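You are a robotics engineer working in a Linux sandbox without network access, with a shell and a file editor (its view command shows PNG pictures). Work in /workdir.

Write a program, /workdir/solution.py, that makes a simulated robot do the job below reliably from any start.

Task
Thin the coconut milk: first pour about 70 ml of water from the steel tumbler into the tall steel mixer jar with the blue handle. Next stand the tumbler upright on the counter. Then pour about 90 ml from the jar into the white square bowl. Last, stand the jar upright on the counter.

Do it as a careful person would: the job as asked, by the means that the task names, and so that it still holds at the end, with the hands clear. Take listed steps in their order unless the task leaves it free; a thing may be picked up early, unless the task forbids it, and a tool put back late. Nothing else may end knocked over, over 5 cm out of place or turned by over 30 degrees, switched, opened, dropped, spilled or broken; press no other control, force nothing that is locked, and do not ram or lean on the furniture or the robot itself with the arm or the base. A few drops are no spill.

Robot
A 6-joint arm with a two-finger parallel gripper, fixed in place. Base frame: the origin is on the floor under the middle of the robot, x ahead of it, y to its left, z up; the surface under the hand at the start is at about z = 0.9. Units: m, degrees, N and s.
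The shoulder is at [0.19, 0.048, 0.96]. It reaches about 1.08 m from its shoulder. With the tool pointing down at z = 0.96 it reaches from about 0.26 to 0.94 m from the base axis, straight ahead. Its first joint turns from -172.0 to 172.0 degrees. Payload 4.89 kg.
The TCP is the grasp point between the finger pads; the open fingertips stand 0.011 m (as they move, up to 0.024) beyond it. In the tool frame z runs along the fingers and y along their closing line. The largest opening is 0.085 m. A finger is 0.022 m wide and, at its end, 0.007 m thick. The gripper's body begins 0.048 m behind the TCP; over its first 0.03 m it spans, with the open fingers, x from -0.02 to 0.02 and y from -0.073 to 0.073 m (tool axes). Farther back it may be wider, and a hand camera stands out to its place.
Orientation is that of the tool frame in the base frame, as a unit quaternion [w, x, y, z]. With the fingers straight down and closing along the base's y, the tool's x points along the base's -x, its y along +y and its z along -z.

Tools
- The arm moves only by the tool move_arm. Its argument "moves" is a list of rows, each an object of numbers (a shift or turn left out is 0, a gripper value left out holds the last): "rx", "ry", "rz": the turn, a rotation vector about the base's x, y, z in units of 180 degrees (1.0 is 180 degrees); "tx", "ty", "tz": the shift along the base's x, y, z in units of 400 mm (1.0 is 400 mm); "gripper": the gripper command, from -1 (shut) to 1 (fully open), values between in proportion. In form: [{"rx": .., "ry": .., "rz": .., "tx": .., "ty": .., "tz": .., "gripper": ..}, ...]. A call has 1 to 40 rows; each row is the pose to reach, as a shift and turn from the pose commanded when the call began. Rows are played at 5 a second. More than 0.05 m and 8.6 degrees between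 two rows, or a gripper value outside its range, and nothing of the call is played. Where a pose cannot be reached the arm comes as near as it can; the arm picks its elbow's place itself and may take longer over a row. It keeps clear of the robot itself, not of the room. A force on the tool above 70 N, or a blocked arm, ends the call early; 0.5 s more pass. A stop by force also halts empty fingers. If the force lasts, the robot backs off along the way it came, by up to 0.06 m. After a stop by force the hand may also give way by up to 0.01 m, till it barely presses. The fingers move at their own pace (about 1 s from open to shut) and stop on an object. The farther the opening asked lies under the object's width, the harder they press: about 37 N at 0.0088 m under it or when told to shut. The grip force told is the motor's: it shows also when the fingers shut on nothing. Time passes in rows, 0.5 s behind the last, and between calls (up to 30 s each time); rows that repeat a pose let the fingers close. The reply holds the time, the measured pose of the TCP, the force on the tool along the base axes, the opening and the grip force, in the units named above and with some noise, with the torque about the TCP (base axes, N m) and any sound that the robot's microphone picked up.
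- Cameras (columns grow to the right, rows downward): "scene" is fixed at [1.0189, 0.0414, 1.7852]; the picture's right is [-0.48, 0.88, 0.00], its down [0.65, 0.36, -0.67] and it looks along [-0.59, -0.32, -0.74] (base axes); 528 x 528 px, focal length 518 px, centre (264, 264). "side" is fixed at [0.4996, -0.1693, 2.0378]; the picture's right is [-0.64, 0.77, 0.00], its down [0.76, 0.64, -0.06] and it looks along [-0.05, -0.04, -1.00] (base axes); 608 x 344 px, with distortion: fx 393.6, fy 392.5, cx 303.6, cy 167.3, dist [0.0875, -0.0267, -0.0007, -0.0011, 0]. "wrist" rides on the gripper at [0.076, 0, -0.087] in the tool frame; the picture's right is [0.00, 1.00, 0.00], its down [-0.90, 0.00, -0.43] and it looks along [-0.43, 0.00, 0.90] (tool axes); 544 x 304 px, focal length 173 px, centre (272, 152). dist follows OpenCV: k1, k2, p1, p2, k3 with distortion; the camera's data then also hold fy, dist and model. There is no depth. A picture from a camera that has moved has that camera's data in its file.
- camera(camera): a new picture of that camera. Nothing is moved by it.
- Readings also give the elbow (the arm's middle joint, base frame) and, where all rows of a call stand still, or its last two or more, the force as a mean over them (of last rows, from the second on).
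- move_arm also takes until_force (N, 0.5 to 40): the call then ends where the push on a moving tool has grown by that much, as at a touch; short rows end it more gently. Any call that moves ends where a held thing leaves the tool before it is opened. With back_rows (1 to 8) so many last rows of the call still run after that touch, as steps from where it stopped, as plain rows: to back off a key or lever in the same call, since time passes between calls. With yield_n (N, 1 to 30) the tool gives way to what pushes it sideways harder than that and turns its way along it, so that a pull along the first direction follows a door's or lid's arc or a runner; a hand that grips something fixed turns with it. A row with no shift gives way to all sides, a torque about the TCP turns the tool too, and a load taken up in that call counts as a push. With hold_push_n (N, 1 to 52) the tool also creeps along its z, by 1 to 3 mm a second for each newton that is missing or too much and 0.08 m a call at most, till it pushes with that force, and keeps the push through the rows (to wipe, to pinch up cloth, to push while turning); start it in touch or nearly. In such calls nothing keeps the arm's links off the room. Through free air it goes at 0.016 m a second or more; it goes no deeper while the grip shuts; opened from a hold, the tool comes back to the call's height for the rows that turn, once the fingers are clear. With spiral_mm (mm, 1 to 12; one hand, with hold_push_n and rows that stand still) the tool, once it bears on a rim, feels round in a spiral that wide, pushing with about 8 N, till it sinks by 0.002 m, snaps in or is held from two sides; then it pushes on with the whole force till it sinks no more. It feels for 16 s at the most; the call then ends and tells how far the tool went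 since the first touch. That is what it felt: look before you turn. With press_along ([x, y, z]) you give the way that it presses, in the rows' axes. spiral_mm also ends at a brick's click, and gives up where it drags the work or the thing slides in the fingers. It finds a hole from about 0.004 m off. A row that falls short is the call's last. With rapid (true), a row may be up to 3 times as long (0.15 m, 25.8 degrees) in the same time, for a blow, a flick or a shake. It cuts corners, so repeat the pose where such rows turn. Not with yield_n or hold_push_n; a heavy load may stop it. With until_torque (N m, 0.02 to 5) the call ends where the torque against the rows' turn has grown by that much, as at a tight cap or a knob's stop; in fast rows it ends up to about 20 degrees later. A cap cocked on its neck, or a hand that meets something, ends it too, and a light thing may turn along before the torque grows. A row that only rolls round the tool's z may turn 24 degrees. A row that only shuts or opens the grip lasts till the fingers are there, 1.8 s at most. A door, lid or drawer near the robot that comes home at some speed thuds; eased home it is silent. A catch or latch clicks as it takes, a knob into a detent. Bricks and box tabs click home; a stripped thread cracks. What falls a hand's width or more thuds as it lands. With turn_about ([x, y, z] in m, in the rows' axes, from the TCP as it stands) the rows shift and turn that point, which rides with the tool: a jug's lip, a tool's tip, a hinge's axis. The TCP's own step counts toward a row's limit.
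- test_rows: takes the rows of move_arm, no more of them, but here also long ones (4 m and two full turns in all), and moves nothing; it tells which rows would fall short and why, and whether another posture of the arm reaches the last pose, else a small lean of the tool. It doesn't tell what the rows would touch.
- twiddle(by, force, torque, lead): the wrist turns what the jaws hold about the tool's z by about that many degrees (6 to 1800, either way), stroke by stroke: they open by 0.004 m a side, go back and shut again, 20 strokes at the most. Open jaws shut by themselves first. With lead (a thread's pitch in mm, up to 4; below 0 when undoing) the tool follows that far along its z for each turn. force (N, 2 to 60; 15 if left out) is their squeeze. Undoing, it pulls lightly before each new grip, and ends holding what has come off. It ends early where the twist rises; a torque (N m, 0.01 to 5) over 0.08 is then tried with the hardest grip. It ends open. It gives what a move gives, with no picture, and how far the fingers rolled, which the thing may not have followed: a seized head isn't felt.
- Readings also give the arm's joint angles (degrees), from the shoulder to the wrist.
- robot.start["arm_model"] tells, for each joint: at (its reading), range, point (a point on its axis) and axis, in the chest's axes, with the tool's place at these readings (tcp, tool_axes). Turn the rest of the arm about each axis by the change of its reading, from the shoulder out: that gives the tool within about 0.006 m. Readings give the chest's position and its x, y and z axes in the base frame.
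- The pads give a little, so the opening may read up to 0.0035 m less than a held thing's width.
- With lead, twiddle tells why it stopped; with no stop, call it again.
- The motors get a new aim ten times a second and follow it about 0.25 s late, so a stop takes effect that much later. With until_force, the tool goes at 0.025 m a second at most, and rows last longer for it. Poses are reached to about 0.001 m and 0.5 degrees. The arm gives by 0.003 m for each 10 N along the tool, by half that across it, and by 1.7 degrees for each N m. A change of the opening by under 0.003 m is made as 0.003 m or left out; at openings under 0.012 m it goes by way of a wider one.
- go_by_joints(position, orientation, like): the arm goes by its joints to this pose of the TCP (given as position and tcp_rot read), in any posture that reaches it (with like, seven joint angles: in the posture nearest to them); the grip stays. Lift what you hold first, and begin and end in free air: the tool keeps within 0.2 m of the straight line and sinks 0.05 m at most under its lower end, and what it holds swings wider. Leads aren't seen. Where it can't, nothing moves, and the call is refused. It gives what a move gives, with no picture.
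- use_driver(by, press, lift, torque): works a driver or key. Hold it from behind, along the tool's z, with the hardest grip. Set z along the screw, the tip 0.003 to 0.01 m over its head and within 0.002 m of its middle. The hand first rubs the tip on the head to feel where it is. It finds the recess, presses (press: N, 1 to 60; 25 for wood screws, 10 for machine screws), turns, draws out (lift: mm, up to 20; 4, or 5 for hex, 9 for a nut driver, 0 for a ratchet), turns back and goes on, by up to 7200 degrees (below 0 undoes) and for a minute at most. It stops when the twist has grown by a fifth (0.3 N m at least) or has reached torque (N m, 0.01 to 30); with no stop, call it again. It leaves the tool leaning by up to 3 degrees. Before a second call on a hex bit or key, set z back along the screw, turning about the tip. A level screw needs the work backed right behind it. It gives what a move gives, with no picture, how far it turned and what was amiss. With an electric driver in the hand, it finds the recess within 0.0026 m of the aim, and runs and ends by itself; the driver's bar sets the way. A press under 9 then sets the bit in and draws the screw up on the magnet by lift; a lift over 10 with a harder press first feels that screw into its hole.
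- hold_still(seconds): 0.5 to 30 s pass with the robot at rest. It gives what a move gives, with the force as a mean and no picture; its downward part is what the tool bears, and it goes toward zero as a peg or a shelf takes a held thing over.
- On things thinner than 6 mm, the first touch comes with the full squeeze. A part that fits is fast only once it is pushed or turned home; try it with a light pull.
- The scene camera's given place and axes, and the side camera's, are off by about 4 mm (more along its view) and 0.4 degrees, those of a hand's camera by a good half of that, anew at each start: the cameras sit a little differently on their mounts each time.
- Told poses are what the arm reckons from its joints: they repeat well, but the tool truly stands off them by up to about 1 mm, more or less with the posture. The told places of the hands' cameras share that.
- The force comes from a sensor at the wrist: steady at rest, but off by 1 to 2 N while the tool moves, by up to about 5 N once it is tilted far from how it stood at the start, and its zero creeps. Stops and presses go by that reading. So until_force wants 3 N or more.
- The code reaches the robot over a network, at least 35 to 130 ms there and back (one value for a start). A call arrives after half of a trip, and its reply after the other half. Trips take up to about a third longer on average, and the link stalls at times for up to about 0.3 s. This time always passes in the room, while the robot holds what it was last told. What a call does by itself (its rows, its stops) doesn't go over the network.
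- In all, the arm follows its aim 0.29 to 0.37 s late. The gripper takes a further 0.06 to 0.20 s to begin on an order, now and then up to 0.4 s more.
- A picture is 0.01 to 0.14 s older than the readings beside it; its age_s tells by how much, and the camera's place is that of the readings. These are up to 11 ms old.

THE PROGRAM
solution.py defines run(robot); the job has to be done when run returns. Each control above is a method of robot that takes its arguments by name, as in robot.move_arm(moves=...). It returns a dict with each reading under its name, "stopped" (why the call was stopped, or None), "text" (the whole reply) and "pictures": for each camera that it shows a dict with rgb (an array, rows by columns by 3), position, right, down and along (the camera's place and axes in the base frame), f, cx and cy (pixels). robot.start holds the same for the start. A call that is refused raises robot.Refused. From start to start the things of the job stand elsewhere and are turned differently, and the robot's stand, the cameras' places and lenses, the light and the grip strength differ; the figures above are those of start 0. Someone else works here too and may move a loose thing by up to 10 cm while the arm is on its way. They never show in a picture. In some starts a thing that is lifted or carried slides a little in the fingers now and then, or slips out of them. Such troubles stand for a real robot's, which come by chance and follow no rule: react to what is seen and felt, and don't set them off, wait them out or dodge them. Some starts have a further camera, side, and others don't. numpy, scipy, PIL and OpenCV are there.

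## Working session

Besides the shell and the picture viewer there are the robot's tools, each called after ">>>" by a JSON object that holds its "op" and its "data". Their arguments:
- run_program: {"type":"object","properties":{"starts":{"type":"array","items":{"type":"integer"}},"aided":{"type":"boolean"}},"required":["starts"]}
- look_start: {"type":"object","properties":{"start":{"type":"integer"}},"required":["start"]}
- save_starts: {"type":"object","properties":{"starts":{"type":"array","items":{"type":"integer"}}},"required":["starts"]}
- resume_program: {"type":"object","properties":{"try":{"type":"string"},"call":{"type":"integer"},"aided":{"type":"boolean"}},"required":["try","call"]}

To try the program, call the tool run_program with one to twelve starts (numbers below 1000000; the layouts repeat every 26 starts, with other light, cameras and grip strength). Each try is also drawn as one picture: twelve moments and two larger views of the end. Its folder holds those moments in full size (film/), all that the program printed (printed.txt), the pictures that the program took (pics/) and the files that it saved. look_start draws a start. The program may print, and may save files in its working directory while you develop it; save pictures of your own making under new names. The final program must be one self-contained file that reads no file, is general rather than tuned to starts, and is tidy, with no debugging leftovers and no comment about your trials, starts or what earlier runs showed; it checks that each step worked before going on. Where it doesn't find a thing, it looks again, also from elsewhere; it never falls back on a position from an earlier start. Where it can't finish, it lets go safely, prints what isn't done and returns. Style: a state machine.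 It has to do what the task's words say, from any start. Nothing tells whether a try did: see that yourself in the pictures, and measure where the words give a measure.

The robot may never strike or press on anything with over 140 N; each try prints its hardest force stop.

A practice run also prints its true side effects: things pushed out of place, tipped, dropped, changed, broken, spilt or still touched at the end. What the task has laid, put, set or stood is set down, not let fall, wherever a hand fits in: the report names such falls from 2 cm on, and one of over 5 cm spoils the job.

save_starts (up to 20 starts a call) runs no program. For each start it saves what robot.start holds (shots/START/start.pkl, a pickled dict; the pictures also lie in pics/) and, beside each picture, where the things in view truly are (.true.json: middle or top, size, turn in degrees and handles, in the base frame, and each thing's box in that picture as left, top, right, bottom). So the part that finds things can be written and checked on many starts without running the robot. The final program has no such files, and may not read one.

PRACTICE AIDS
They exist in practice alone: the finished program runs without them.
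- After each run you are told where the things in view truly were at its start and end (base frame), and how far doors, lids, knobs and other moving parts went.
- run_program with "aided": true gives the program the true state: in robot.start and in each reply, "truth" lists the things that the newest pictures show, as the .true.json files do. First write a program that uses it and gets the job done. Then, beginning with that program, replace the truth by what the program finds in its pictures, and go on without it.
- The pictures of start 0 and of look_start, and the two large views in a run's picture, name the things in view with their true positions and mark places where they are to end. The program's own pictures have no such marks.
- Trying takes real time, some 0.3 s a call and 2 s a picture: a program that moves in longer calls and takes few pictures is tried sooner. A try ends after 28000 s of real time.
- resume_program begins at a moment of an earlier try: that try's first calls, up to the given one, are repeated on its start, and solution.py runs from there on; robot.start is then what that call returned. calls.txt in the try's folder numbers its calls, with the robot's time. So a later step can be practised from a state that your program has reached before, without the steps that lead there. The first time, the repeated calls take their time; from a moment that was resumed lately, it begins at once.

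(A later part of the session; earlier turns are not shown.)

>>> {"op": "run_program", "data": {"starts": [84,80,81,83,85,87,89,90,92,104,114,117]}}

```text
start 84: the program ran to its end; ended at 284 s after 136 calls; force stops 0; side effects: none; picture: runs/033_start84/film.png
truly, at the start (base frame, m): steel tumbler middle [0.581, -0.625, 0.953], turned -23.0 degrees; mixer jar middle [0.627, -0.414, 1.008], turned 53.0 degrees; black granite counter top [0.9, -0.3, 0.9], turned -90.0 degrees; square bowl middle [0.841, -0.083, 0.932], turned -79.0 degrees
truly, at the end (base frame, m): steel tumbler middle [0.581, -0.625, 0.953], turned -23.0 degrees; mixer jar middle [0.628, -0.412, 1.008], turned 56.0 degrees; black granite counter top [0.9, -0.3, 0.9], turned -90.0 degrees; square bowl middle [0.841, -0.083, 0.932], turned -79.0 degrees
truly, parts that move: mixer speed dial turns from 0 (shut) to 105 (open) degrees: -0 at the start, -0 to -0 on the way, -0 at the end
measure tumbler full 172.0 model 172.0 poured 0.0
measure tumbler full 172.0 model 99.9 poured 68.5
Poured about 68 ml from the tumbler into the jar; the tumbler stands upright.
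measure jar full 519.0 model 519.0 poured 0.0
measure jar full 519.0 model 443.3 poured 77.0
measure jar full 519.0 model 435.6 poured 81.5
measure jar full 519.0 model 419.9 poured 105.0
check_bowl jar full 516.5 model 419.9 poured 102.5
Poured about 103 ml from the jar into the bowl; the jar stands upright.

start 80: the program ran to its end; ended at 197 s after 100 calls; force stops 0; side effects: none; picture: runs/033_start80/film.png
truly, at the start (base frame, m): steel tumbler middle [0.559, -0.683, 0.953], turned -61.0 degrees; mixer jar middle [0.421, -0.187, 1.008], turned 173.0 degrees; black granite counter top [0.8, -0.35, 0.9], turned -90.0 degrees; square bowl middle [0.741, -0.133, 0.932], turned -79.0 degrees
truly, at the end (base frame, m): steel tumbler middle [0.559, -0.683, 0.953], turned -57.0 degrees; mixer jar middle [0.422, -0.186, 1.008], turned 174.0 degrees; black granite counter top [0.8, -0.35, 0.9], turned -90.0 degrees; square bowl middle [0.741, -0.133, 0.932], turned -79.0 degrees
truly, parts that move: mixer speed dial turns from 0 (shut) to 105 (open) degrees: -0 at the start, -0 to -0 on the way, -0 at the end; mixer reset button slides from 0 (shut) to 3 (open) mm: -0 at the start, -0 to -0 on the way, -0 at the end
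measure tumbler full 167.0 model 167.0 poured 0.0
measure tumbler full 167.0 model 93.4 poured 71.0
Poured about 71 ml from the tumbler into the jar; the tumbler stands upright.
measure jar full 508.5 model 508.5 poured 0.0
measure jar full 508.5 model 427.4 poured 86.0
check_bowl jar full 508.5 model 427.4 poured 86.0
Poured about 86 ml from the jar into the bowl; the jar stands upright.

start 81: the program ran to its end; ended at 248 s after 120 calls; force stops 0; side effects: none; picture: runs/033_start81/film.png
truly, at the start (base frame, m): steel tumbler middle [0.56, -0.69, 0.953], turned 32.0 degrees; mixer jar middle [0.533, -0.35, 1.008], turned 105.0 degrees; black granite counter top [0.85, -0.35, 0.9], turned -90.0 degrees; square bowl middle [0.791, -0.133, 0.932], turned -79.0 degrees
truly, at the end (base frame, m): steel tumbler middle [0.559, -0.689, 0.953], turned 33.0 degrees; mixer jar middle [0.532, -0.351, 1.008], turned 109.0 degrees; black granite counter top [0.85, -0.35, 0.9], turned -90.0 degrees; square bowl middle [0.791, -0.133, 0.932], turned -79.0 degrees
truly, parts that move: mixer speed dial turns from 0 (shut) to 105 (open) degrees: -0 at the start, -0 to -0 on the way, -0 at the end; mixer reset button slides from 0 (shut) to 3 (open) mm: -0 at the start, -0 to -0 on the way, -0 at the end
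measure tumbler full 174.0 model 174.0 poured 0.0
measure tumbler full 174.0 model 99.2 poured 73.0
Poured about 73 ml from the tumbler into the jar; the tumbler stands upright.
measure jar full 519.0 model 519.0 poured 0.0
measure jar full 519.0 model 446.9 poured 71.0
measure jar full 519.0 model 423.0 poured 101.5
check_bowl jar full 520.4 model 423.0 poured 102.9
Poured about 103 ml from the jar into the bowl; the jar stands upright.

start 83: the program ran to its end; ended at 247 s after 118 calls; force stops 0; side effects: none; picture: runs/033_start83/film.png
truly, at the start (base frame, m): steel tumbler middle [0.423, -0.706, 0.953], turned 38.0 degrees; mixer jar middle [0.426, -0.103, 1.008], turned -160.0 degrees; black granite counter top [0.8, -0.3, 0.9], turned -90.0 degrees; square bowl middle [0.741, -0.083, 0.932], turned -79.0 degrees
truly, at the end (base frame, m): steel tumbler middle [0.423, -0.706, 0.953], turned 51.0 degrees; mixer jar middle [0.426, -0.105, 1.008], turned -156.0 degrees; black granite counter top [0.8, -0.3, 0.9], turned -90.0 degrees; square bowl middle [0.741, -0.083, 0.932], turned -79.0 degrees
truly, parts that move: socket switch turns from -8 (shut) to 8 (open) degrees: 8 at the start, 8 to 8 on the way, 8 at the end
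measure tumbler full 155.5 model 155.5 poured 0.0
measure tumbler full 155.5 model 83.7 poured 68.0
Poured about 68 ml from the tumbler into the jar; the tumbler stands upright.
measure jar full 518.5 model 518.5 poured 0.0
measure jar full 518.5 model 442.5 poured 77.5
measure jar full 518.5 model 427.6 poured 94.0
check_bowl jar full 514.3 model 427.6 poured 89.8
Poured about 90 ml from the jar into the bowl; the jar stands upright.

start 85: the program ran to its end; ended at 276 s after 150 calls; force stops 0; side effects: none; picture: runs/033_start85/film.png
truly, at the start (base frame, m): steel tumbler middle [0.584, -0.513, 0.953], turned -73.0 degrees; mixer jar middle [0.45, -0.342, 1.008], turned 0.0 degrees; black granite counter top [0.8, -0.35, 0.9], turned -90.0 degrees; square bowl middle [0.741, -0.133, 0.932], turned -79.0 degrees
truly, at the end (base frame, m): steel tumbler middle [0.584, -0.514, 0.953], turned -78.0 degrees; mixer jar middle [0.49, -0.367, 1.008], turned -21.0 degrees; black granite counter top [0.8, -0.35, 0.9], turned -90.0 degrees; square bowl middle [0.741, -0.133, 0.932], turned -79.0 degrees
truly, parts that move: mixer speed dial turns from 0 (shut) to 105 (open) degrees: -0 at the start, -0 to -0 on the way, -0 at the end; mixer coupler turns from 0 (shut) to 360 (open) degrees: -0 at the start, -0 to -0 on the way, -0 at the end; mixer reset button slides from 0 (shut) to 3 (open) mm: -0 at the start, -0 to -0 on the way, -0 at the end; top left counter unit drawer slides from 0 (shut) to 475 (open) mm: 0 at the start, 0 to 0 on the way, 0 at the end
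measure tumbler full 169.0 model 169.0 poured 0.0
measure tumbler full 169.0 model 95.7 poured 70.5
Poured about 70 ml from the tumbler into the jar; the tumbler stands upright.
Setback in 'carry': stopped in row 8: the held thing left the tool; the commanded pose is now the measured one.
measure jar full 498.0 model 498.0 poured 0.0
measure jar full 498.0 model 422.9 poured 76.0
measure jar full 498.0 model 415.0 poured 83.0
check_bowl jar full 502.9 model 415.0 poured 87.9
Poured about 88 ml from the jar into the bowl; the jar stands upright.

start 87: the program ran to its end; ended at 235 s after 118 calls; force stops 0; side effects: none; picture: runs/033_start87/film.png
truly, at the start (base frame, m): steel tumbler middle [0.382, -0.602, 0.953], turned 53.0 degrees; mixer jar middle [0.518, -0.331, 1.008], turned 94.0 degrees; black granite counter top [0.8, -0.35, 0.9], turned -90.0 degrees; square bowl middle [0.741, -0.133, 0.932], turned -79.0 degrees
truly, at the end (base frame, m): steel tumbler middle [0.382, -0.602, 0.953], turned 53.0 degrees; mixer jar middle [0.52, -0.33, 1.008], turned 101.0 degrees; black granite counter top [0.8, -0.35, 0.9], turned -90.0 degrees; square bowl middle [0.741, -0.133, 0.932], turned -79.0 degrees
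truly, parts that move: top right counter unit drawer slides from 0 (shut) to 475 (open) mm: 0 at the start, 0 to 0 on the way, 0 at the end
measure tumbler full 162.0 model 162.0 poured 0.0
measure tumbler full 162.0 model 88.7 poured 70.5
Poured about 70 ml from the tumbler into the jar; the tumbler stands upright.
measure jar full 518.5 model 518.5 poured 0.0
measure jar full 518.5 model 443.7 poured 75.5
measure jar full 518.5 model 425.0 poured 98.0
check_bowl jar full 513.2 model 425.0 poured 92.8
Poured about 93 ml from the jar into the bowl; the jar stands upright.

start 89: the program ran to its end; ended at 226 s after 118 calls; force stops 0; side effects: none; picture: runs/033_start89/film.png
truly, at the start (base frame, m): steel tumbler middle [0.577, -0.578, 0.953], turned 34.0 degrees; mixer jar middle [0.466, -0.255, 1.008], turned -89.0 degrees; black granite counter top [0.8, -0.3, 0.9], turned -90.0 degrees; square bowl middle [0.741, -0.083, 0.932], turned -79.0 degrees
truly, at the end (base frame, m): steel tumbler middle [0.578, -0.578, 0.953], turned 40.0 degrees; mixer jar middle [0.468, -0.256, 1.008], turned -85.0 degrees; black granite counter top [0.8, -0.3, 0.9], turned -90.0 degrees; square bowl middle [0.741, -0.083, 0.932], turned -79.0 degrees
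truly, parts that move: mixer speed dial turns from 0 (shut) to 105 (open) degrees: -0 at the start, -0 to -0 on the way, -0 at the end
measure tumbler full 147.5 model 147.5 poured 0.0
measure tumbler full 147.5 model 76.0 poured 67.5
Poured about 68 ml from the tumbler into the jar; the tumbler stands upright.
measure jar full 514.5 model 514.5 poured 0.0
measure jar full 514.5 model 436.1 poured 81.5
measure jar full 514.5 model 427.3 poured 88.5
check_bowl jar full 513.8 model 427.3 poured 87.8
Poured about 88 ml from the jar into the bowl; the jar stands upright.

start 90: the program ran to its end; ended at 309 s after 162 calls; force stops 0; side effects: none; picture: runs/033_start90/film.png
truly, at the start (base frame, m): steel tumbler middle [0.348, -0.563, 0.953], turned 17.0 degrees; mixer jar middle [0.463, -0.264, 1.008], turned 99.0 degrees; black granite counter top [0.8, -0.35, 0.9], turned -90.0 degrees; square bowl middle [0.741, -0.133, 0.932], turned -79.0 degrees
truly, at the end (base frame, m): steel tumbler middle [0.349, -0.564, 0.953], turned 18.0 degrees; mixer jar middle [0.461, -0.262, 1.008], turned 108.0 degrees; black granite counter top [0.8, -0.35, 0.9], turned -90.0 degrees; square bowl middle [0.741, -0.133, 0.932], turned -79.0 degrees
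truly, parts that move: top right counter unit drawer slides from 0 (shut) to 475 (open) mm: 0 at the start, 0 to 0 on the way, 0 at the end; right counter cupboard door turns from 0 (shut) to 108 (open) degrees: 0 at the start, 0 to 0 on the way, 0 at the end
measure tumbler full 183.5 model 183.5 poured 0.0
measure tumbler full 183.5 model 113.2 poured 65.5
Poured about 66 ml from the tumbler into the jar; the tumbler stands upright.
measure jar full 515.0 model 515.0 poured 0.0
measure jar full 515.0 model 447.4 poured 63.5
measure jar full 515.0 model 428.3 poured 85.0
check_bowl jar full 508.0 model 428.3 poured 78.0
measure jar full 508.0 model 420.9 poured 85.5
check_bowl jar full 513.2 model 420.9 poured 90.8
Poured about 91 ml from the jar into the bowl; the jar stands upright.

start 92: the program ran to its end; ended at 346 s after 177 calls; force stops 0; side effects: none; picture: runs/033_start92/film.png
truly, at the start (base frame, m): steel tumbler middle [0.4, -0.626, 0.953], turned 24.0 degrees; mixer jar middle [0.449, -0.116, 1.008], turned 101.0 degrees; black granite counter top [0.8, -0.3, 0.9], turned -90.0 degrees; square bowl middle [0.741, -0.083, 0.932], turned -78.0 degrees
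truly, at the end (base frame, m): steel tumbler middle [0.399, -0.625, 0.953], turned 18.0 degrees; mixer jar middle [0.447, -0.119, 1.008], turned 107.0 degrees; black granite counter top [0.8, -0.3, 0.9], turned -90.0 degrees; square bowl middle [0.741, -0.083, 0.932], turned -78.0 degrees
truly, parts that move: top right counter unit drawer slides from 0 (shut) to 475 (open) mm: 0 at the start, 0 to 0 on the way, 0 at the end
Setback in 'lift': the tumbler has slid in the fingers.
measure tumbler full 161.5 model 161.5 poured 0.0
measure tumbler full 161.5 model 105.0 poured 42.5
measure tumbler full 161.5 model 76.0 poured 83.5
Poured about 84 ml from the tumbler into the jar; the tumbler stands upright.
measure jar full 513.0 model 513.0 poured 0.0
measure jar full 513.0 model 444.2 poured 65.5
measure jar full 513.0 model 428.8 poured 81.0
measure jar full 513.0 model 421.2 poured 92.0
check_bowl jar full 521.0 model 421.2 poured 100.0
Poured about 100 ml from the jar into the bowl; the jar stands upright.

start 104: the program ran to its end; ended at 195 s after 100 calls; force stops 0; side effects: none; picture: runs/033_start104/film.png
truly, at the start (base frame, m): steel tumbler middle [0.487, -0.556, 0.953], turned -9.0 degrees; mixer jar middle [0.43, -0.236, 1.008], turned -175.0 degrees; black granite counter top [0.8, -0.35, 0.9], turned -90.0 degrees; square bowl middle [0.741, -0.133, 0.932], turned -79.0 degrees
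truly, at the end (base frame, m): steel tumbler middle [0.487, -0.556, 0.953], turned -9.0 degrees; mixer jar middle [0.432, -0.236, 1.008], turned -175.0 degrees; black granite counter top [0.8, -0.35, 0.9], turned -90.0 degrees; square bowl middle [0.741, -0.133, 0.932], turned -79.0 degrees
truly, parts that move: mixer speed dial turns from 0 (shut) to 105 (open) degrees: -0 at the start, -0 to -0 on the way, -0 at the end
measure tumbler full 192.0 model 192.0 poured 0.0
measure tumbler full 192.0 model 119.6 poured 69.0
Poured about 69 ml from the tumbler into the jar; the tumbler stands upright.
measure jar full 509.0 model 509.0 poured 0.0
measure jar full 509.0 model 427.0 poured 87.5
check_bowl jar full 510.8 model 427.0 poured 89.2
Poured about 89 ml from the jar into the bowl; the jar stands upright.

start 114: the program ran to its end; ended at 199 s after 98 calls; force stops 0; side effects: none; picture: runs/033_start114/film.png
truly, at the start (base frame, m): steel tumbler middle [0.556, -0.673, 0.953], turned -50.0 degrees; mixer jar middle [0.625, -0.401, 1.008], turned -41.0 degrees; black granite counter top [0.9, -0.4, 0.9], turned -90.0 degrees; square bowl middle [0.841, -0.183, 0.932], turned -79.0 degrees
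truly, at the end (base frame, m): steel tumbler middle [0.556, -0.673, 0.953], turned -48.0 degrees; mixer jar middle [0.622, -0.403, 1.008], turned -40.0 degrees; black granite counter top [0.9, -0.4, 0.9], turned -90.0 degrees; square bowl middle [0.841, -0.183, 0.932], turned -79.0 degrees
truly, parts that move: top right counter unit drawer slides from 0 (shut) to 475 (open) mm: 0 at the start, 0 to 0 on the way, 0 at the end
measure tumbler full 179.0 model 179.0 poured 0.0
measure tumbler full 179.0 model 107.5 poured 67.5
Poured about 68 ml from the tumbler into the jar; the tumbler stands upright.
measure jar full 506.5 model 506.5 poured 0.0
measure jar full 506.5 model 417.3 poured 99.5
check_bowl jar full 497.8 model 417.3 poured 90.8
Poured about 91 ml from the jar into the bowl; the jar stands upright.

start 117: the program ran to its end; ended at 238 s after 126 calls; force stops 0; side effects: none; picture: runs/033_start117/film.png
truly, at the start (base frame, m): steel tumbler middle [0.617, -0.794, 0.953], turned -27.0 degrees; mixer jar middle [0.582, -0.471, 1.008], turned -1.0 degrees; black granite counter top [0.85, -0.4, 0.9], turned -90.0 degrees; square bowl middle [0.791, -0.183, 0.932], turned -79.0 degrees
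truly, at the end (base frame, m): steel tumbler middle [0.617, -0.794, 0.953], turned -30.0 degrees; mixer jar middle [0.582, -0.469, 1.008], turned 5.0 degrees; black granite counter top [0.85, -0.4, 0.9], turned -90.0 degrees; square bowl middle [0.791, -0.183, 0.932], turned -79.0 degrees; chilli paste bowl middle [0.685, -0.203, 0.918], turned -90.0 degrees; square plate middle [0.745, -0.144, 0.908], turned -85.0 degrees; strainer middle [0.897, -0.394, 0.976], turned -139.0 degrees; coconut pulp middle [0.961, -0.34, 0.967]; steel pot middle [0.963, -0.339, 0.95], turned -90.0 degrees; teaspoon middle [0.95, -0.035, 0.907], turned -6.0 degrees; measuring jug middle [0.75, 0.135, 0.972], turned -110.0 degrees; steel bowl middle [0.95, 0.075, 0.928], turned -90.0 degrees
truly, parts that move: mixer speed dial turns from 0 (shut) to 105 (open) degrees: -0 at the start, -0 to -0 on the way, -0 at the end; socket switch turns from -8 (shut) to 8 (open) degrees: 8 at the start, 8 to 8 on the way, 8 at the end; kitchen scale tare button slides from 0 (shut) to 2 (open) mm: -0 at the start, -0 to -0 on the way, -0 at the end
measure tumbler full 157.5 model 157.5 poured 0.0
measure tumbler full 157.5 model 84.2 poured 70.5
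Poured about 70 ml from the tumbler into the jar; the tumbler stands upright.
measure jar full 512.5 model 512.5 poured 0.0
measure jar full 512.5 model 442.8 poured 67.0
measure jar full 512.5 model 417.7 poured 99.0
check_bowl jar full 512.9 model 417.7 poured 99.3
Poured about 99 ml from the jar into the bowl; the jar stands upright.
Setback in 'retire': there is no clear way for the arm.
```

```bash
cd /workdir && wc -l main.py && sed -n 1,420p main.py
```

```text
1199 main.py
"""Thins the coconut milk: water from the tumbler into the jar, then from the jar into the bowl.

The vessels are found, and followed in the fingers, by matching their outlines to the edges in
the pictures. What a vessel holds is read from the shoreline of its liquid, and a model of the
flow over the lip gives the tilt that lets out the wanted amount. Poses are 4 x 4 matrices. A
vessel's frame has its origin in the middle of the rim, z up its axis and x toward the lip.
"""
import itertools

import cv2
import numpy as np
from scipy.spatial.transform import Rotation

DEG = np.pi / 180
X, Y, Z = np.eye(3)
COUNTER = 0.9
COUNTER_AREA = ((0.25, -1.0), (1.05, 0.45))
ROW_SECONDS = 0.2
ROWS_PER_CALL = 40


class Trouble(Exception):
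    """A step did not work as it should."""


# ---------------------------------------------------------------- geometry

def unit(vectors):
    return vectors / np.linalg.norm(vectors, axis=-1, keepdims=True)


def dot(a, b):
    return (a * b).sum(-1)


def heading(angle):
    return np.stack([np.cos(angle), np.sin(angle), np.zeros_like(angle, float)], -1)


def bearing(vector):
    return np.arctan2(vector[..., 1], vector[..., 0])


def spread_out(vector):
    """The horizontal length of a vector."""
    return np.hypot(vector[..., 0], vector[..., 1])


def ease(t):
    t = np.clip(t, 0, 1)
    return t * t * (3 - 2 * t)


def frame(shift=(0, 0, 0), turn=(0, 0, 0)):
    """Poses from shifts and rotation vectors."""
    shift, turn = np.broadcast_arrays(np.array(shift, float), np.array(turn, float))
    poses = np.zeros(shift.shape[:-1] + (4, 4))
    turns = Rotation.from_rotvec(turn.reshape(-1, 3).copy()).as_matrix()
    poses[..., :3, :3] = turns.reshape(shift.shape + (3,))
    poses[..., :3, 3] = shift
    poses[..., 3, 3] = 1
    return poses


def place_of(pose):
    return pose[..., :3, 3]


def turn_of(pose):
    return Rotation.from_matrix(pose[..., :3, :3]).as_rotvec()


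def between(a, b):
    """Pose b in the frame of pose a."""
    return np.linalg.inv(a) @ b


def apart(a, b):
    """The distance and the angle between poses."""
    step = between(a, b)
    return np.linalg.norm(place_of(step), axis=-1), np.linalg.norm(turn_of(step), axis=-1)


def shares_of(step, shares):
    """Parts of a step from one pose to another."""
    return frame(shares[:, None] * place_of(step), shares[:, None] * turn_of(step))


def transform(poses, points):
    """All of the points under each of the poses."""
    moved = points.reshape(-1, 3) @ poses[..., :3, :3].swapaxes(-1, -2) + poses[..., None, :3, 3]
    return moved.reshape(poses.shape[:-2] + points.shape)


def pointing(azimuth, pitch):
    """The tool pitched down toward an azimuth, with its camera on the upper side."""
    return frame(turn=azimuth * Z) @ frame(turn=(np.pi / 2 + pitch) * Y) @ frame(turn=np.pi * Z)


def dashes(points, directions):
    """Short line segments through the points."""
    return np.stack([points - 2e-4 * directions, points + 2e-4 * directions], -2)


def links(points):
    """The line segments of a closed curve."""
    return np.stack([points, np.roll(points, 1, -2)], -2)


def compass(count):
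    return heading((np.arange(count) + 0.5) * 2 * np.pi / count)


# ---------------------------------------------------------------- the vessels

class Vessel:
    """Lengths are in m and amounts in ml."""
    pose = None
    inspected = False
    yaws = (0.0,)
    yaw_spread = 0.0

    def standing(self, xy, yaw=0.0):
        places = np.concatenate([xy, np.full(np.shape(xy)[:-1] + (1,), self.top)], -1)
        return frame(places, yaw * Z)

    def could_be_at(self, view, poses):
        return np.ones(len(poses), bool)

    def level(self, tilt, amounts):
        levels = np.linspace(-self.depth - 0.01, 0, 300)
        return np.interp(amounts, self.amount(tilt, levels), levels)

    def surroundings(self):
        """The area within which someone may have moved it."""
        return place_of(self.pose)[:2] + np.array([[-0.13], [0.13]])

    def obstacles(self):
        """Upright cylinders round the vessel, as x, y, top and radius."""
        return [(*place_of(self.pose), self.radius)]


class Cone(Vessel):
    """A round vessel. From the rim down, its outer radius (wall) narrows by slope and its inner
    radius (bore) by taper. Hoops are circles that show on the outside, as radius and depth."""

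    def rim(self, count=32):
        return links(self.radius * compass(count))

    def outline(self, eye):
        """The edges that show from a point in the vessel's frame."""
        out = compass(96)
        along = np.cross(Z, out)
        bead = (self.radius - self.bead) * out - 0.7 * self.bead * Z
        parts = [dashes(bead + self.bead * unit(np.cross(along, eye - bead)), along),
                 dashes(self.mouth * out, along)]
        wall_at_eye = self.wall + self.slope * eye[2]
        for radius, depth in self.hoops:
            parts.append(dashes(radius * out - depth * Z, along)[out @ eye > wall_at_eye])
        if wall_at_eye < spread_out(eye):
            z = -self.depth * np.linspace(0.3, 0.97, 16)[:, None]
            for side in (-1, 1):
                flank = heading(bearing(eye) + side * np.arccos(wall_at_eye / spread_out(eye)))
                parts.append(dashes((self.wall + self.slope * z) * flank + z * Z,
                                    self.slope * flank + Z))
        return np.concatenate(parts)

    def amount(self, tilt, level):
        """What the tilted vessel holds up to a level above the middle of its rim."""
        tilt, level = np.maximum(tilt, 0.01)[..., None], np.asarray(level)[..., None]
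        z = -self.depth * (np.arange(200) + 0.5) / 200
        r = self.bore + self.taper * z
        cut = np.clip((level - z * np.cos(tilt)) / (r * np.sin(tilt)), -1, 1)
        areas = r * r * (np.arccos(-cut) + cut * np.sqrt(1 - cut * cut))
        return 1e6 * self.depth * areas.mean(-1)

    def capacity(self, tilt):
        return self.amount(tilt, self.meniscus - self.mouth * np.sin(tilt))

    def brimming_tilt(self, amount):
        tilts = np.arange(88, 0, -0.5) * DEG
        return np.interp(amount, self.capacity(tilts), tilts)

    def outflow(self, amount, tilts):
        """What runs over the lip, as over a weir, while the vessel goes through rows of tilts."""
        left = amount
        for room in self.capacity(tilts):
            excess = max(left - room, 0)
            left -= excess - excess / (1 + self.weir * ROW_SECONDS * excess)
        return amount - left

    def shore(self, up, levels, eye):
        """The liquid's edge for each level, and which parts of it show through the mouth."""
        out = compass(240)
        z = (levels[:, None] - self.bore * out @ up) / (self.taper * out @ up + up[2])
        points = (self.bore + self.taper * z)[..., None] * out + z[..., None] * Z
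        crossing = eye + (points - eye) * (eye[2] / (eye[2] - np.minimum(z, 0)))[..., None]
        shows = (z < -0.001) & (z > -self.depth) & (spread_out(crossing) < self.mouth - 0.0015)
        return links(points), shows

    def hides(self, eye, points):
        """Which points lie behind the vessel, all in its frame."""
        way = eye + np.linspace(0, 1, 60)[:, None, None] * (points - eye)
        within = (way[..., 2] < 0.003) & (way[..., 2] > -self.height)
        return (within & (spread_out(way) < self.radius + 0.002)).any(0)

    def pouring(self, target, azimuth, tilts):
        """Poses that keep the lip over the target and the body just clear of what is below."""
        tilts = np.asarray(tilts, float)[..., None]
        ahead, height = self.lip_course(tilts, target.top)
        lip = place_of(target.pose) * (1, 1, 0) + ahead * heading(azimuth) + height * Z
        return frame(lip, azimuth * Z) @ frame(turn=tilts * Y) @ frame(-self.radius * X)

    def foot_below_lip(self, tilts):
        return self.height * np.cos(tilts) - (self.radius - self.hoops[-1][0]) * np.sin(tilts)


class Tumbler(Cone):
    name = "tumbler"
    height, radius, bead, mouth = 0.105, 0.0377, 0.0, 0.0357
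    wall, slope = 0.037, 0.06
    bore, taper, depth = 0.0328, 0.02, 0.102
    hoops = ((0.031, 0.1),)
    top = COUNTER + height
    fills = (75, 280)
    weir, meniscus, film = 0.02, 0.0008, 3
    steps, boldness = (0.1, 0.6, 1), 1.0
    opening, gaps = 1.0, (0.06, 0.078)
    standoffs = ((0.10, 0.08), (0.075, 0.0))
    landing_force = 4
    gauge_tilt, cutoff, steepest = 22 * DEG, 12 * DEG, 80 * DEG
    asides = np.arange(-60, 121, 10) * DEG

    def grips(self, outward):
        """Ways to take it, as the tool in its frame, its yaw and a cost: round the middle."""
        grip = frame(-0.05 * Z) @ pointing(0, 28 * DEG) @ frame(-0.006 * Z)
        return [(grip, outward + aside * DEG, abs(aside) / 500 + 5 * (abs(aside) > 70))
                for aside in range(-110, 111, 10)]

    def lip_course(self, tilts, rim):
        clearance = np.interp(tilts, (35 * DEG, 55 * DEG), (0.045, 0.012))
        ahead = np.interp(tilts, (30 * DEG, 50 * DEG), (-0.025, 0.012))
        return ahead, rim + np.maximum(clearance + self.foot_below_lip(tilts), 0.035)


class Jar(Cone):
    name = "jar"
    height, radius, bead, mouth = 0.215, 0.072, 0.0019, 0.0691
    wall, slope = 0.0713, 0.09
    bore, taper, depth = 0.0695, 0.076, 0.157
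    hoops = ((0.061, 0.164), (0.052, 0.215))
    top = COUNTER + height
    fills = (150, 1200)
    weir, meniscus, film = 0.0058, -0.0015, 0
    steps, boldness = (0.25, 0.75, 0.95, 1), 0.82
    opening, gaps = 0.0, (0.0012, 0.011)
    standoffs = ((0.08, 0.0),)
    landing_force = 10
    gauge_tilt, cutoff, steepest = 0.0, 7 * DEG, 70 * DEG
    asides = np.arange(-20, 81, 10) * DEG

    def grips(self, outward):
        """Ways to take it: by the rim, opposite the lip and next to the handle, which is
        best out of the camera's view."""
        handle, ways = bearing(self.pose[:3, 0]), []
        on_wall = frame((-0.066, 0, -0.024)) @ pointing(0, 85.5 * DEG)
        for side, lean, beside in itertools.product((-90, 90), (-8, -4, 0), (-70, -45, 45, 70)):
            grip = on_wall @ frame(turn=side * DEG * Z) @ frame(turn=lean * DEG * Y)
            in_view = grip[1, 0] * beside > 0
            cost = abs(lean) / 4 + abs(beside) / 50 + 0.5 * in_view
            ways.append((grip, handle + (180 + beside) * DEG, cost))
        return ways

    def lip_course(self, tilts, rim):
        clearance = np.interp(tilts, (0, 50 * DEG), (0.06, 0.025))
        over_counter = COUNTER + clearance + self.foot_below_lip(tilts)
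        over_rim = rim + 0.012 + 0.085 / np.tan(np.maximum(tilts, 45 * DEG) + self.slope)
        return np.interp(tilts, (0, 50 * DEG), (-0.11, -0.008)), np.maximum(over_counter, over_rim)

    def obstacles(self):
        return super().obstacles() + [(*transform(self.pose, np.array([0.105, 0, -0.01])), 0.025)]

    def find_handle(self, view):
        """Turns the jar's frame toward its blue handle, given a view from above. Glare may
        leave only the handle's edges blue."""
        angles = np.arange(0, 360, 3) * DEG
        patch = np.mgrid[84:125:4, -18:19:3, -20:-19].reshape(3, -1).T / 1000
        poses = frame(place_of(self.pose), angles[:, None] * Z)
        red, green, blue = view.colours(transform(poses, patch)).T
        share = ((blue > 1.15 * red + 12) & (blue - green > green - red)).mean(0)
        if share.max() < 0.08:
            return False
        near = np.cos(angles - angles[share.argmax()]) > 0.85
        self.pose = frame(place_of(self.pose), bearing((share * near) @ heading(angles)) * Z)
        return True


class Bowl(Vessel):
    name = "bowl"
    radius, depth = 0.082, 0.0557
    top = COUNTER + 0.058
    content = 0.0
    yaws = np.arange(0, 180, 12) * DEG
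    yaw_spread = 4 * DEG

    @staticmethod
    def ring(inset, z, count=96):
        """A rounded rectangle that lies so far inside the rim's outer edge."""
        out = compass(count)
        a, b, r = 0.0676 - inset, 0.0623 - inset, 0.024 - 0.38 * inset
        c, s = np.abs(out[:, 0]), np.abs(out[:, 1])
        to_hub, past_hub = (a - r) * c + (b - r) * s, (a - r) * s - (b - r) * c
        corner = to_hub + np.sqrt(np.maximum(r * r - past_hub ** 2, 0))
        reach = np.where(a * s < (b - r) * c, a / c, np.where(b * c < (a - r) * s, b / s, corner))
        return reach[..., None] * out + np.asarray(z)[..., None] * Z

    @staticmethod
    def inset(z):
        return 0.0075 - 0.357 * z

    def rim(self, count=32):
        return links(self.ring(0, -0.001, count))

    def outline(self, eye):
        floor, shows = self.shore(Z, self.level(0, [max(self.content, 27)]), eye)
        return np.concatenate([links(self.ring(0, -0.001)), links(self.ring(0.0075, -0.001, 48)),
                               floor[shows][::2]])

    def could_be_at(self, view, poses):
        colours = view.colours(transform(poses, 0.048 * compass(8)))
        white = (colours.min(-1) > 70) & (colours.min(-1) > 0.7 * colours.max(-1))
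        return white.mean(-1) > 0.7

    def amount(self, tilt, level):
        z = np.linspace(-self.depth, level, 20)
        inset = self.inset(z)
        areas = 4 * (0.0676 - inset) * (0.0623 - inset) - (4 - np.pi) * (0.024 - 0.38 * inset) ** 2
        return 1e6 * (level + self.depth) * areas.mean(0)

    def shore(self, up, levels, eye):
        z = levels[:, None]
        points = self.ring(self.inset(z), z)
        crossing = eye + (points - eye) * (eye[2] / (eye[2] - z))[..., None]
        return links(points), (np.abs(crossing[..., :2]) < (0.058, 0.053)).all(-1)


# ---------------------------------------------------------------- seeing

class View:
    """One picture with its camera. A support is a measure, up to about 1, of how well
    the picture's edges bear out some lines."""

    def __init__(self, picture, mount=np.eye(4)):
        self.rgb = np.asarray(picture["rgb"], np.float32)
        axes = np.column_stack([picture["right"], picture["down"], picture["along"]])
        self.told = frame(picture["position"], Rotation.from_matrix(axes).as_rotvec())
        self.pose = self.told @ mount
        self.focal = np.float32([picture["f"], picture.get("fy") or picture["f"]])
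        self.centre = np.float32([picture["cx"], picture["cy"]]) - 0.5
        self.distortion = picture.get("dist")
        self.edge_maps = {0: self.thin_edges()}

    def thin_edges(self):
        """Edges at double size, as their strength times cosine and sine of twice their angle."""
        image = cv2.resize(np.sqrt(self.rgb + 8), None, fx=2, fy=2, interpolation=cv2.INTER_CUBIC)
        image = cv2.GaussianBlur(4 * image, (0, 0), 1.3)
        planes = np.dstack([image.mean(2), 0.35 * (image[..., 0] - image[..., 2])])
        doubled = ((cv2.Sobel(planes, -1, 1, 0) + 1j * cv2.Sobel(planes, -1, 0, 1)) ** 2).sum(2)
        slope = np.sqrt(doubled)
        size = np.abs(slope)
        crest = cv2.Canny(np.int16(200 * slope.real), np.int16(200 * slope.imag), 1, 1,
                          L2gradient=True) > 0
        doubled *= crest / ((size + 3) * (np.maximum(abs(slope.real), abs(slope.imag)) + 1e-6))
        return np.dstack([doubled.real, doubled.imag]).astype(np.float32)

    def pixels(self, points):
        camera = np.float32(self.pose)
        rays = (np.float32(points) - place_of(camera)) @ camera[:3, :3]
        flat = rays[..., :2] / np.maximum(rays[..., 2:], 1e-3)
        if self.distortion is not None:
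            k1, k2, _, _, k3 = np.float32(self.distortion)
            r2 = np.minimum(dot(flat, flat), 1.5)[..., None]
            flat = flat * (1 + r2 * (k1 + r2 * (k2 + r2 * k3)))
        return flat * self.focal + self.centre

    def shows(self, points):
        pixels = self.pixels(points)
        return ((pixels > 0) & (pixels < self.rgb.shape[1::-1])).all(-1)

    @staticmethod
    def sample(image, pixels):
        rows = pixels.reshape(-1, pixels.shape[-2], 2)
        parts = [cv2.remap(image, rows[i:i + 30000], None, cv2.INTER_LINEAR)
                 for i in range(0, len(rows), 30000)]
        return np.concatenate(parts).reshape(pixels.shape[:-1] + (-1,))

    def colours(self, points):
        return self.sample(self.rgb, self.pixels(points))

    def support(self, lines, blur):
        if blur not in self.edge_maps:
            self.edge_maps[blur] = 5 * blur * cv2.GaussianBlur(self.edge_maps[0], (0, 0), 2 * blur)
        start, end = self.pixels(lines[..., 0, :]), self.pixels(lines[..., 1, :])
        edges = self.sample(self.edge_maps[blur], start + end + 0.5)
        u, v = np.moveaxis(end - start, -1, 0)
        return (edges[..., 0] * (v * v - u * u) - edges[..., 1] * 2 * u * v) / (u * u + v * v + 1e-9)

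    def match(self, poses, lines, blur):
        return self.support(transform(np.float32(poses), np.float32(lines)), blur).mean(-1)

    def trace(self, lines, blur, shows=True):
        """The support summed along a curve in the picture, and the curve's length there."""
        lengths = shows * np.linalg.norm(np.diff(self.pixels(lines), axis=-2)[..., 0, :], axis=-1)
        return dot(self.support(lines, blur), lengths), lengths.sum(-1)

    def eye_in(self, pose):
        return place_of(between(pose, self.pose))

    def refine(self, vessel, pose, spread, blurs, seed=0):
        """The best supported pose near a guess, by an ever narrower random search."""
```

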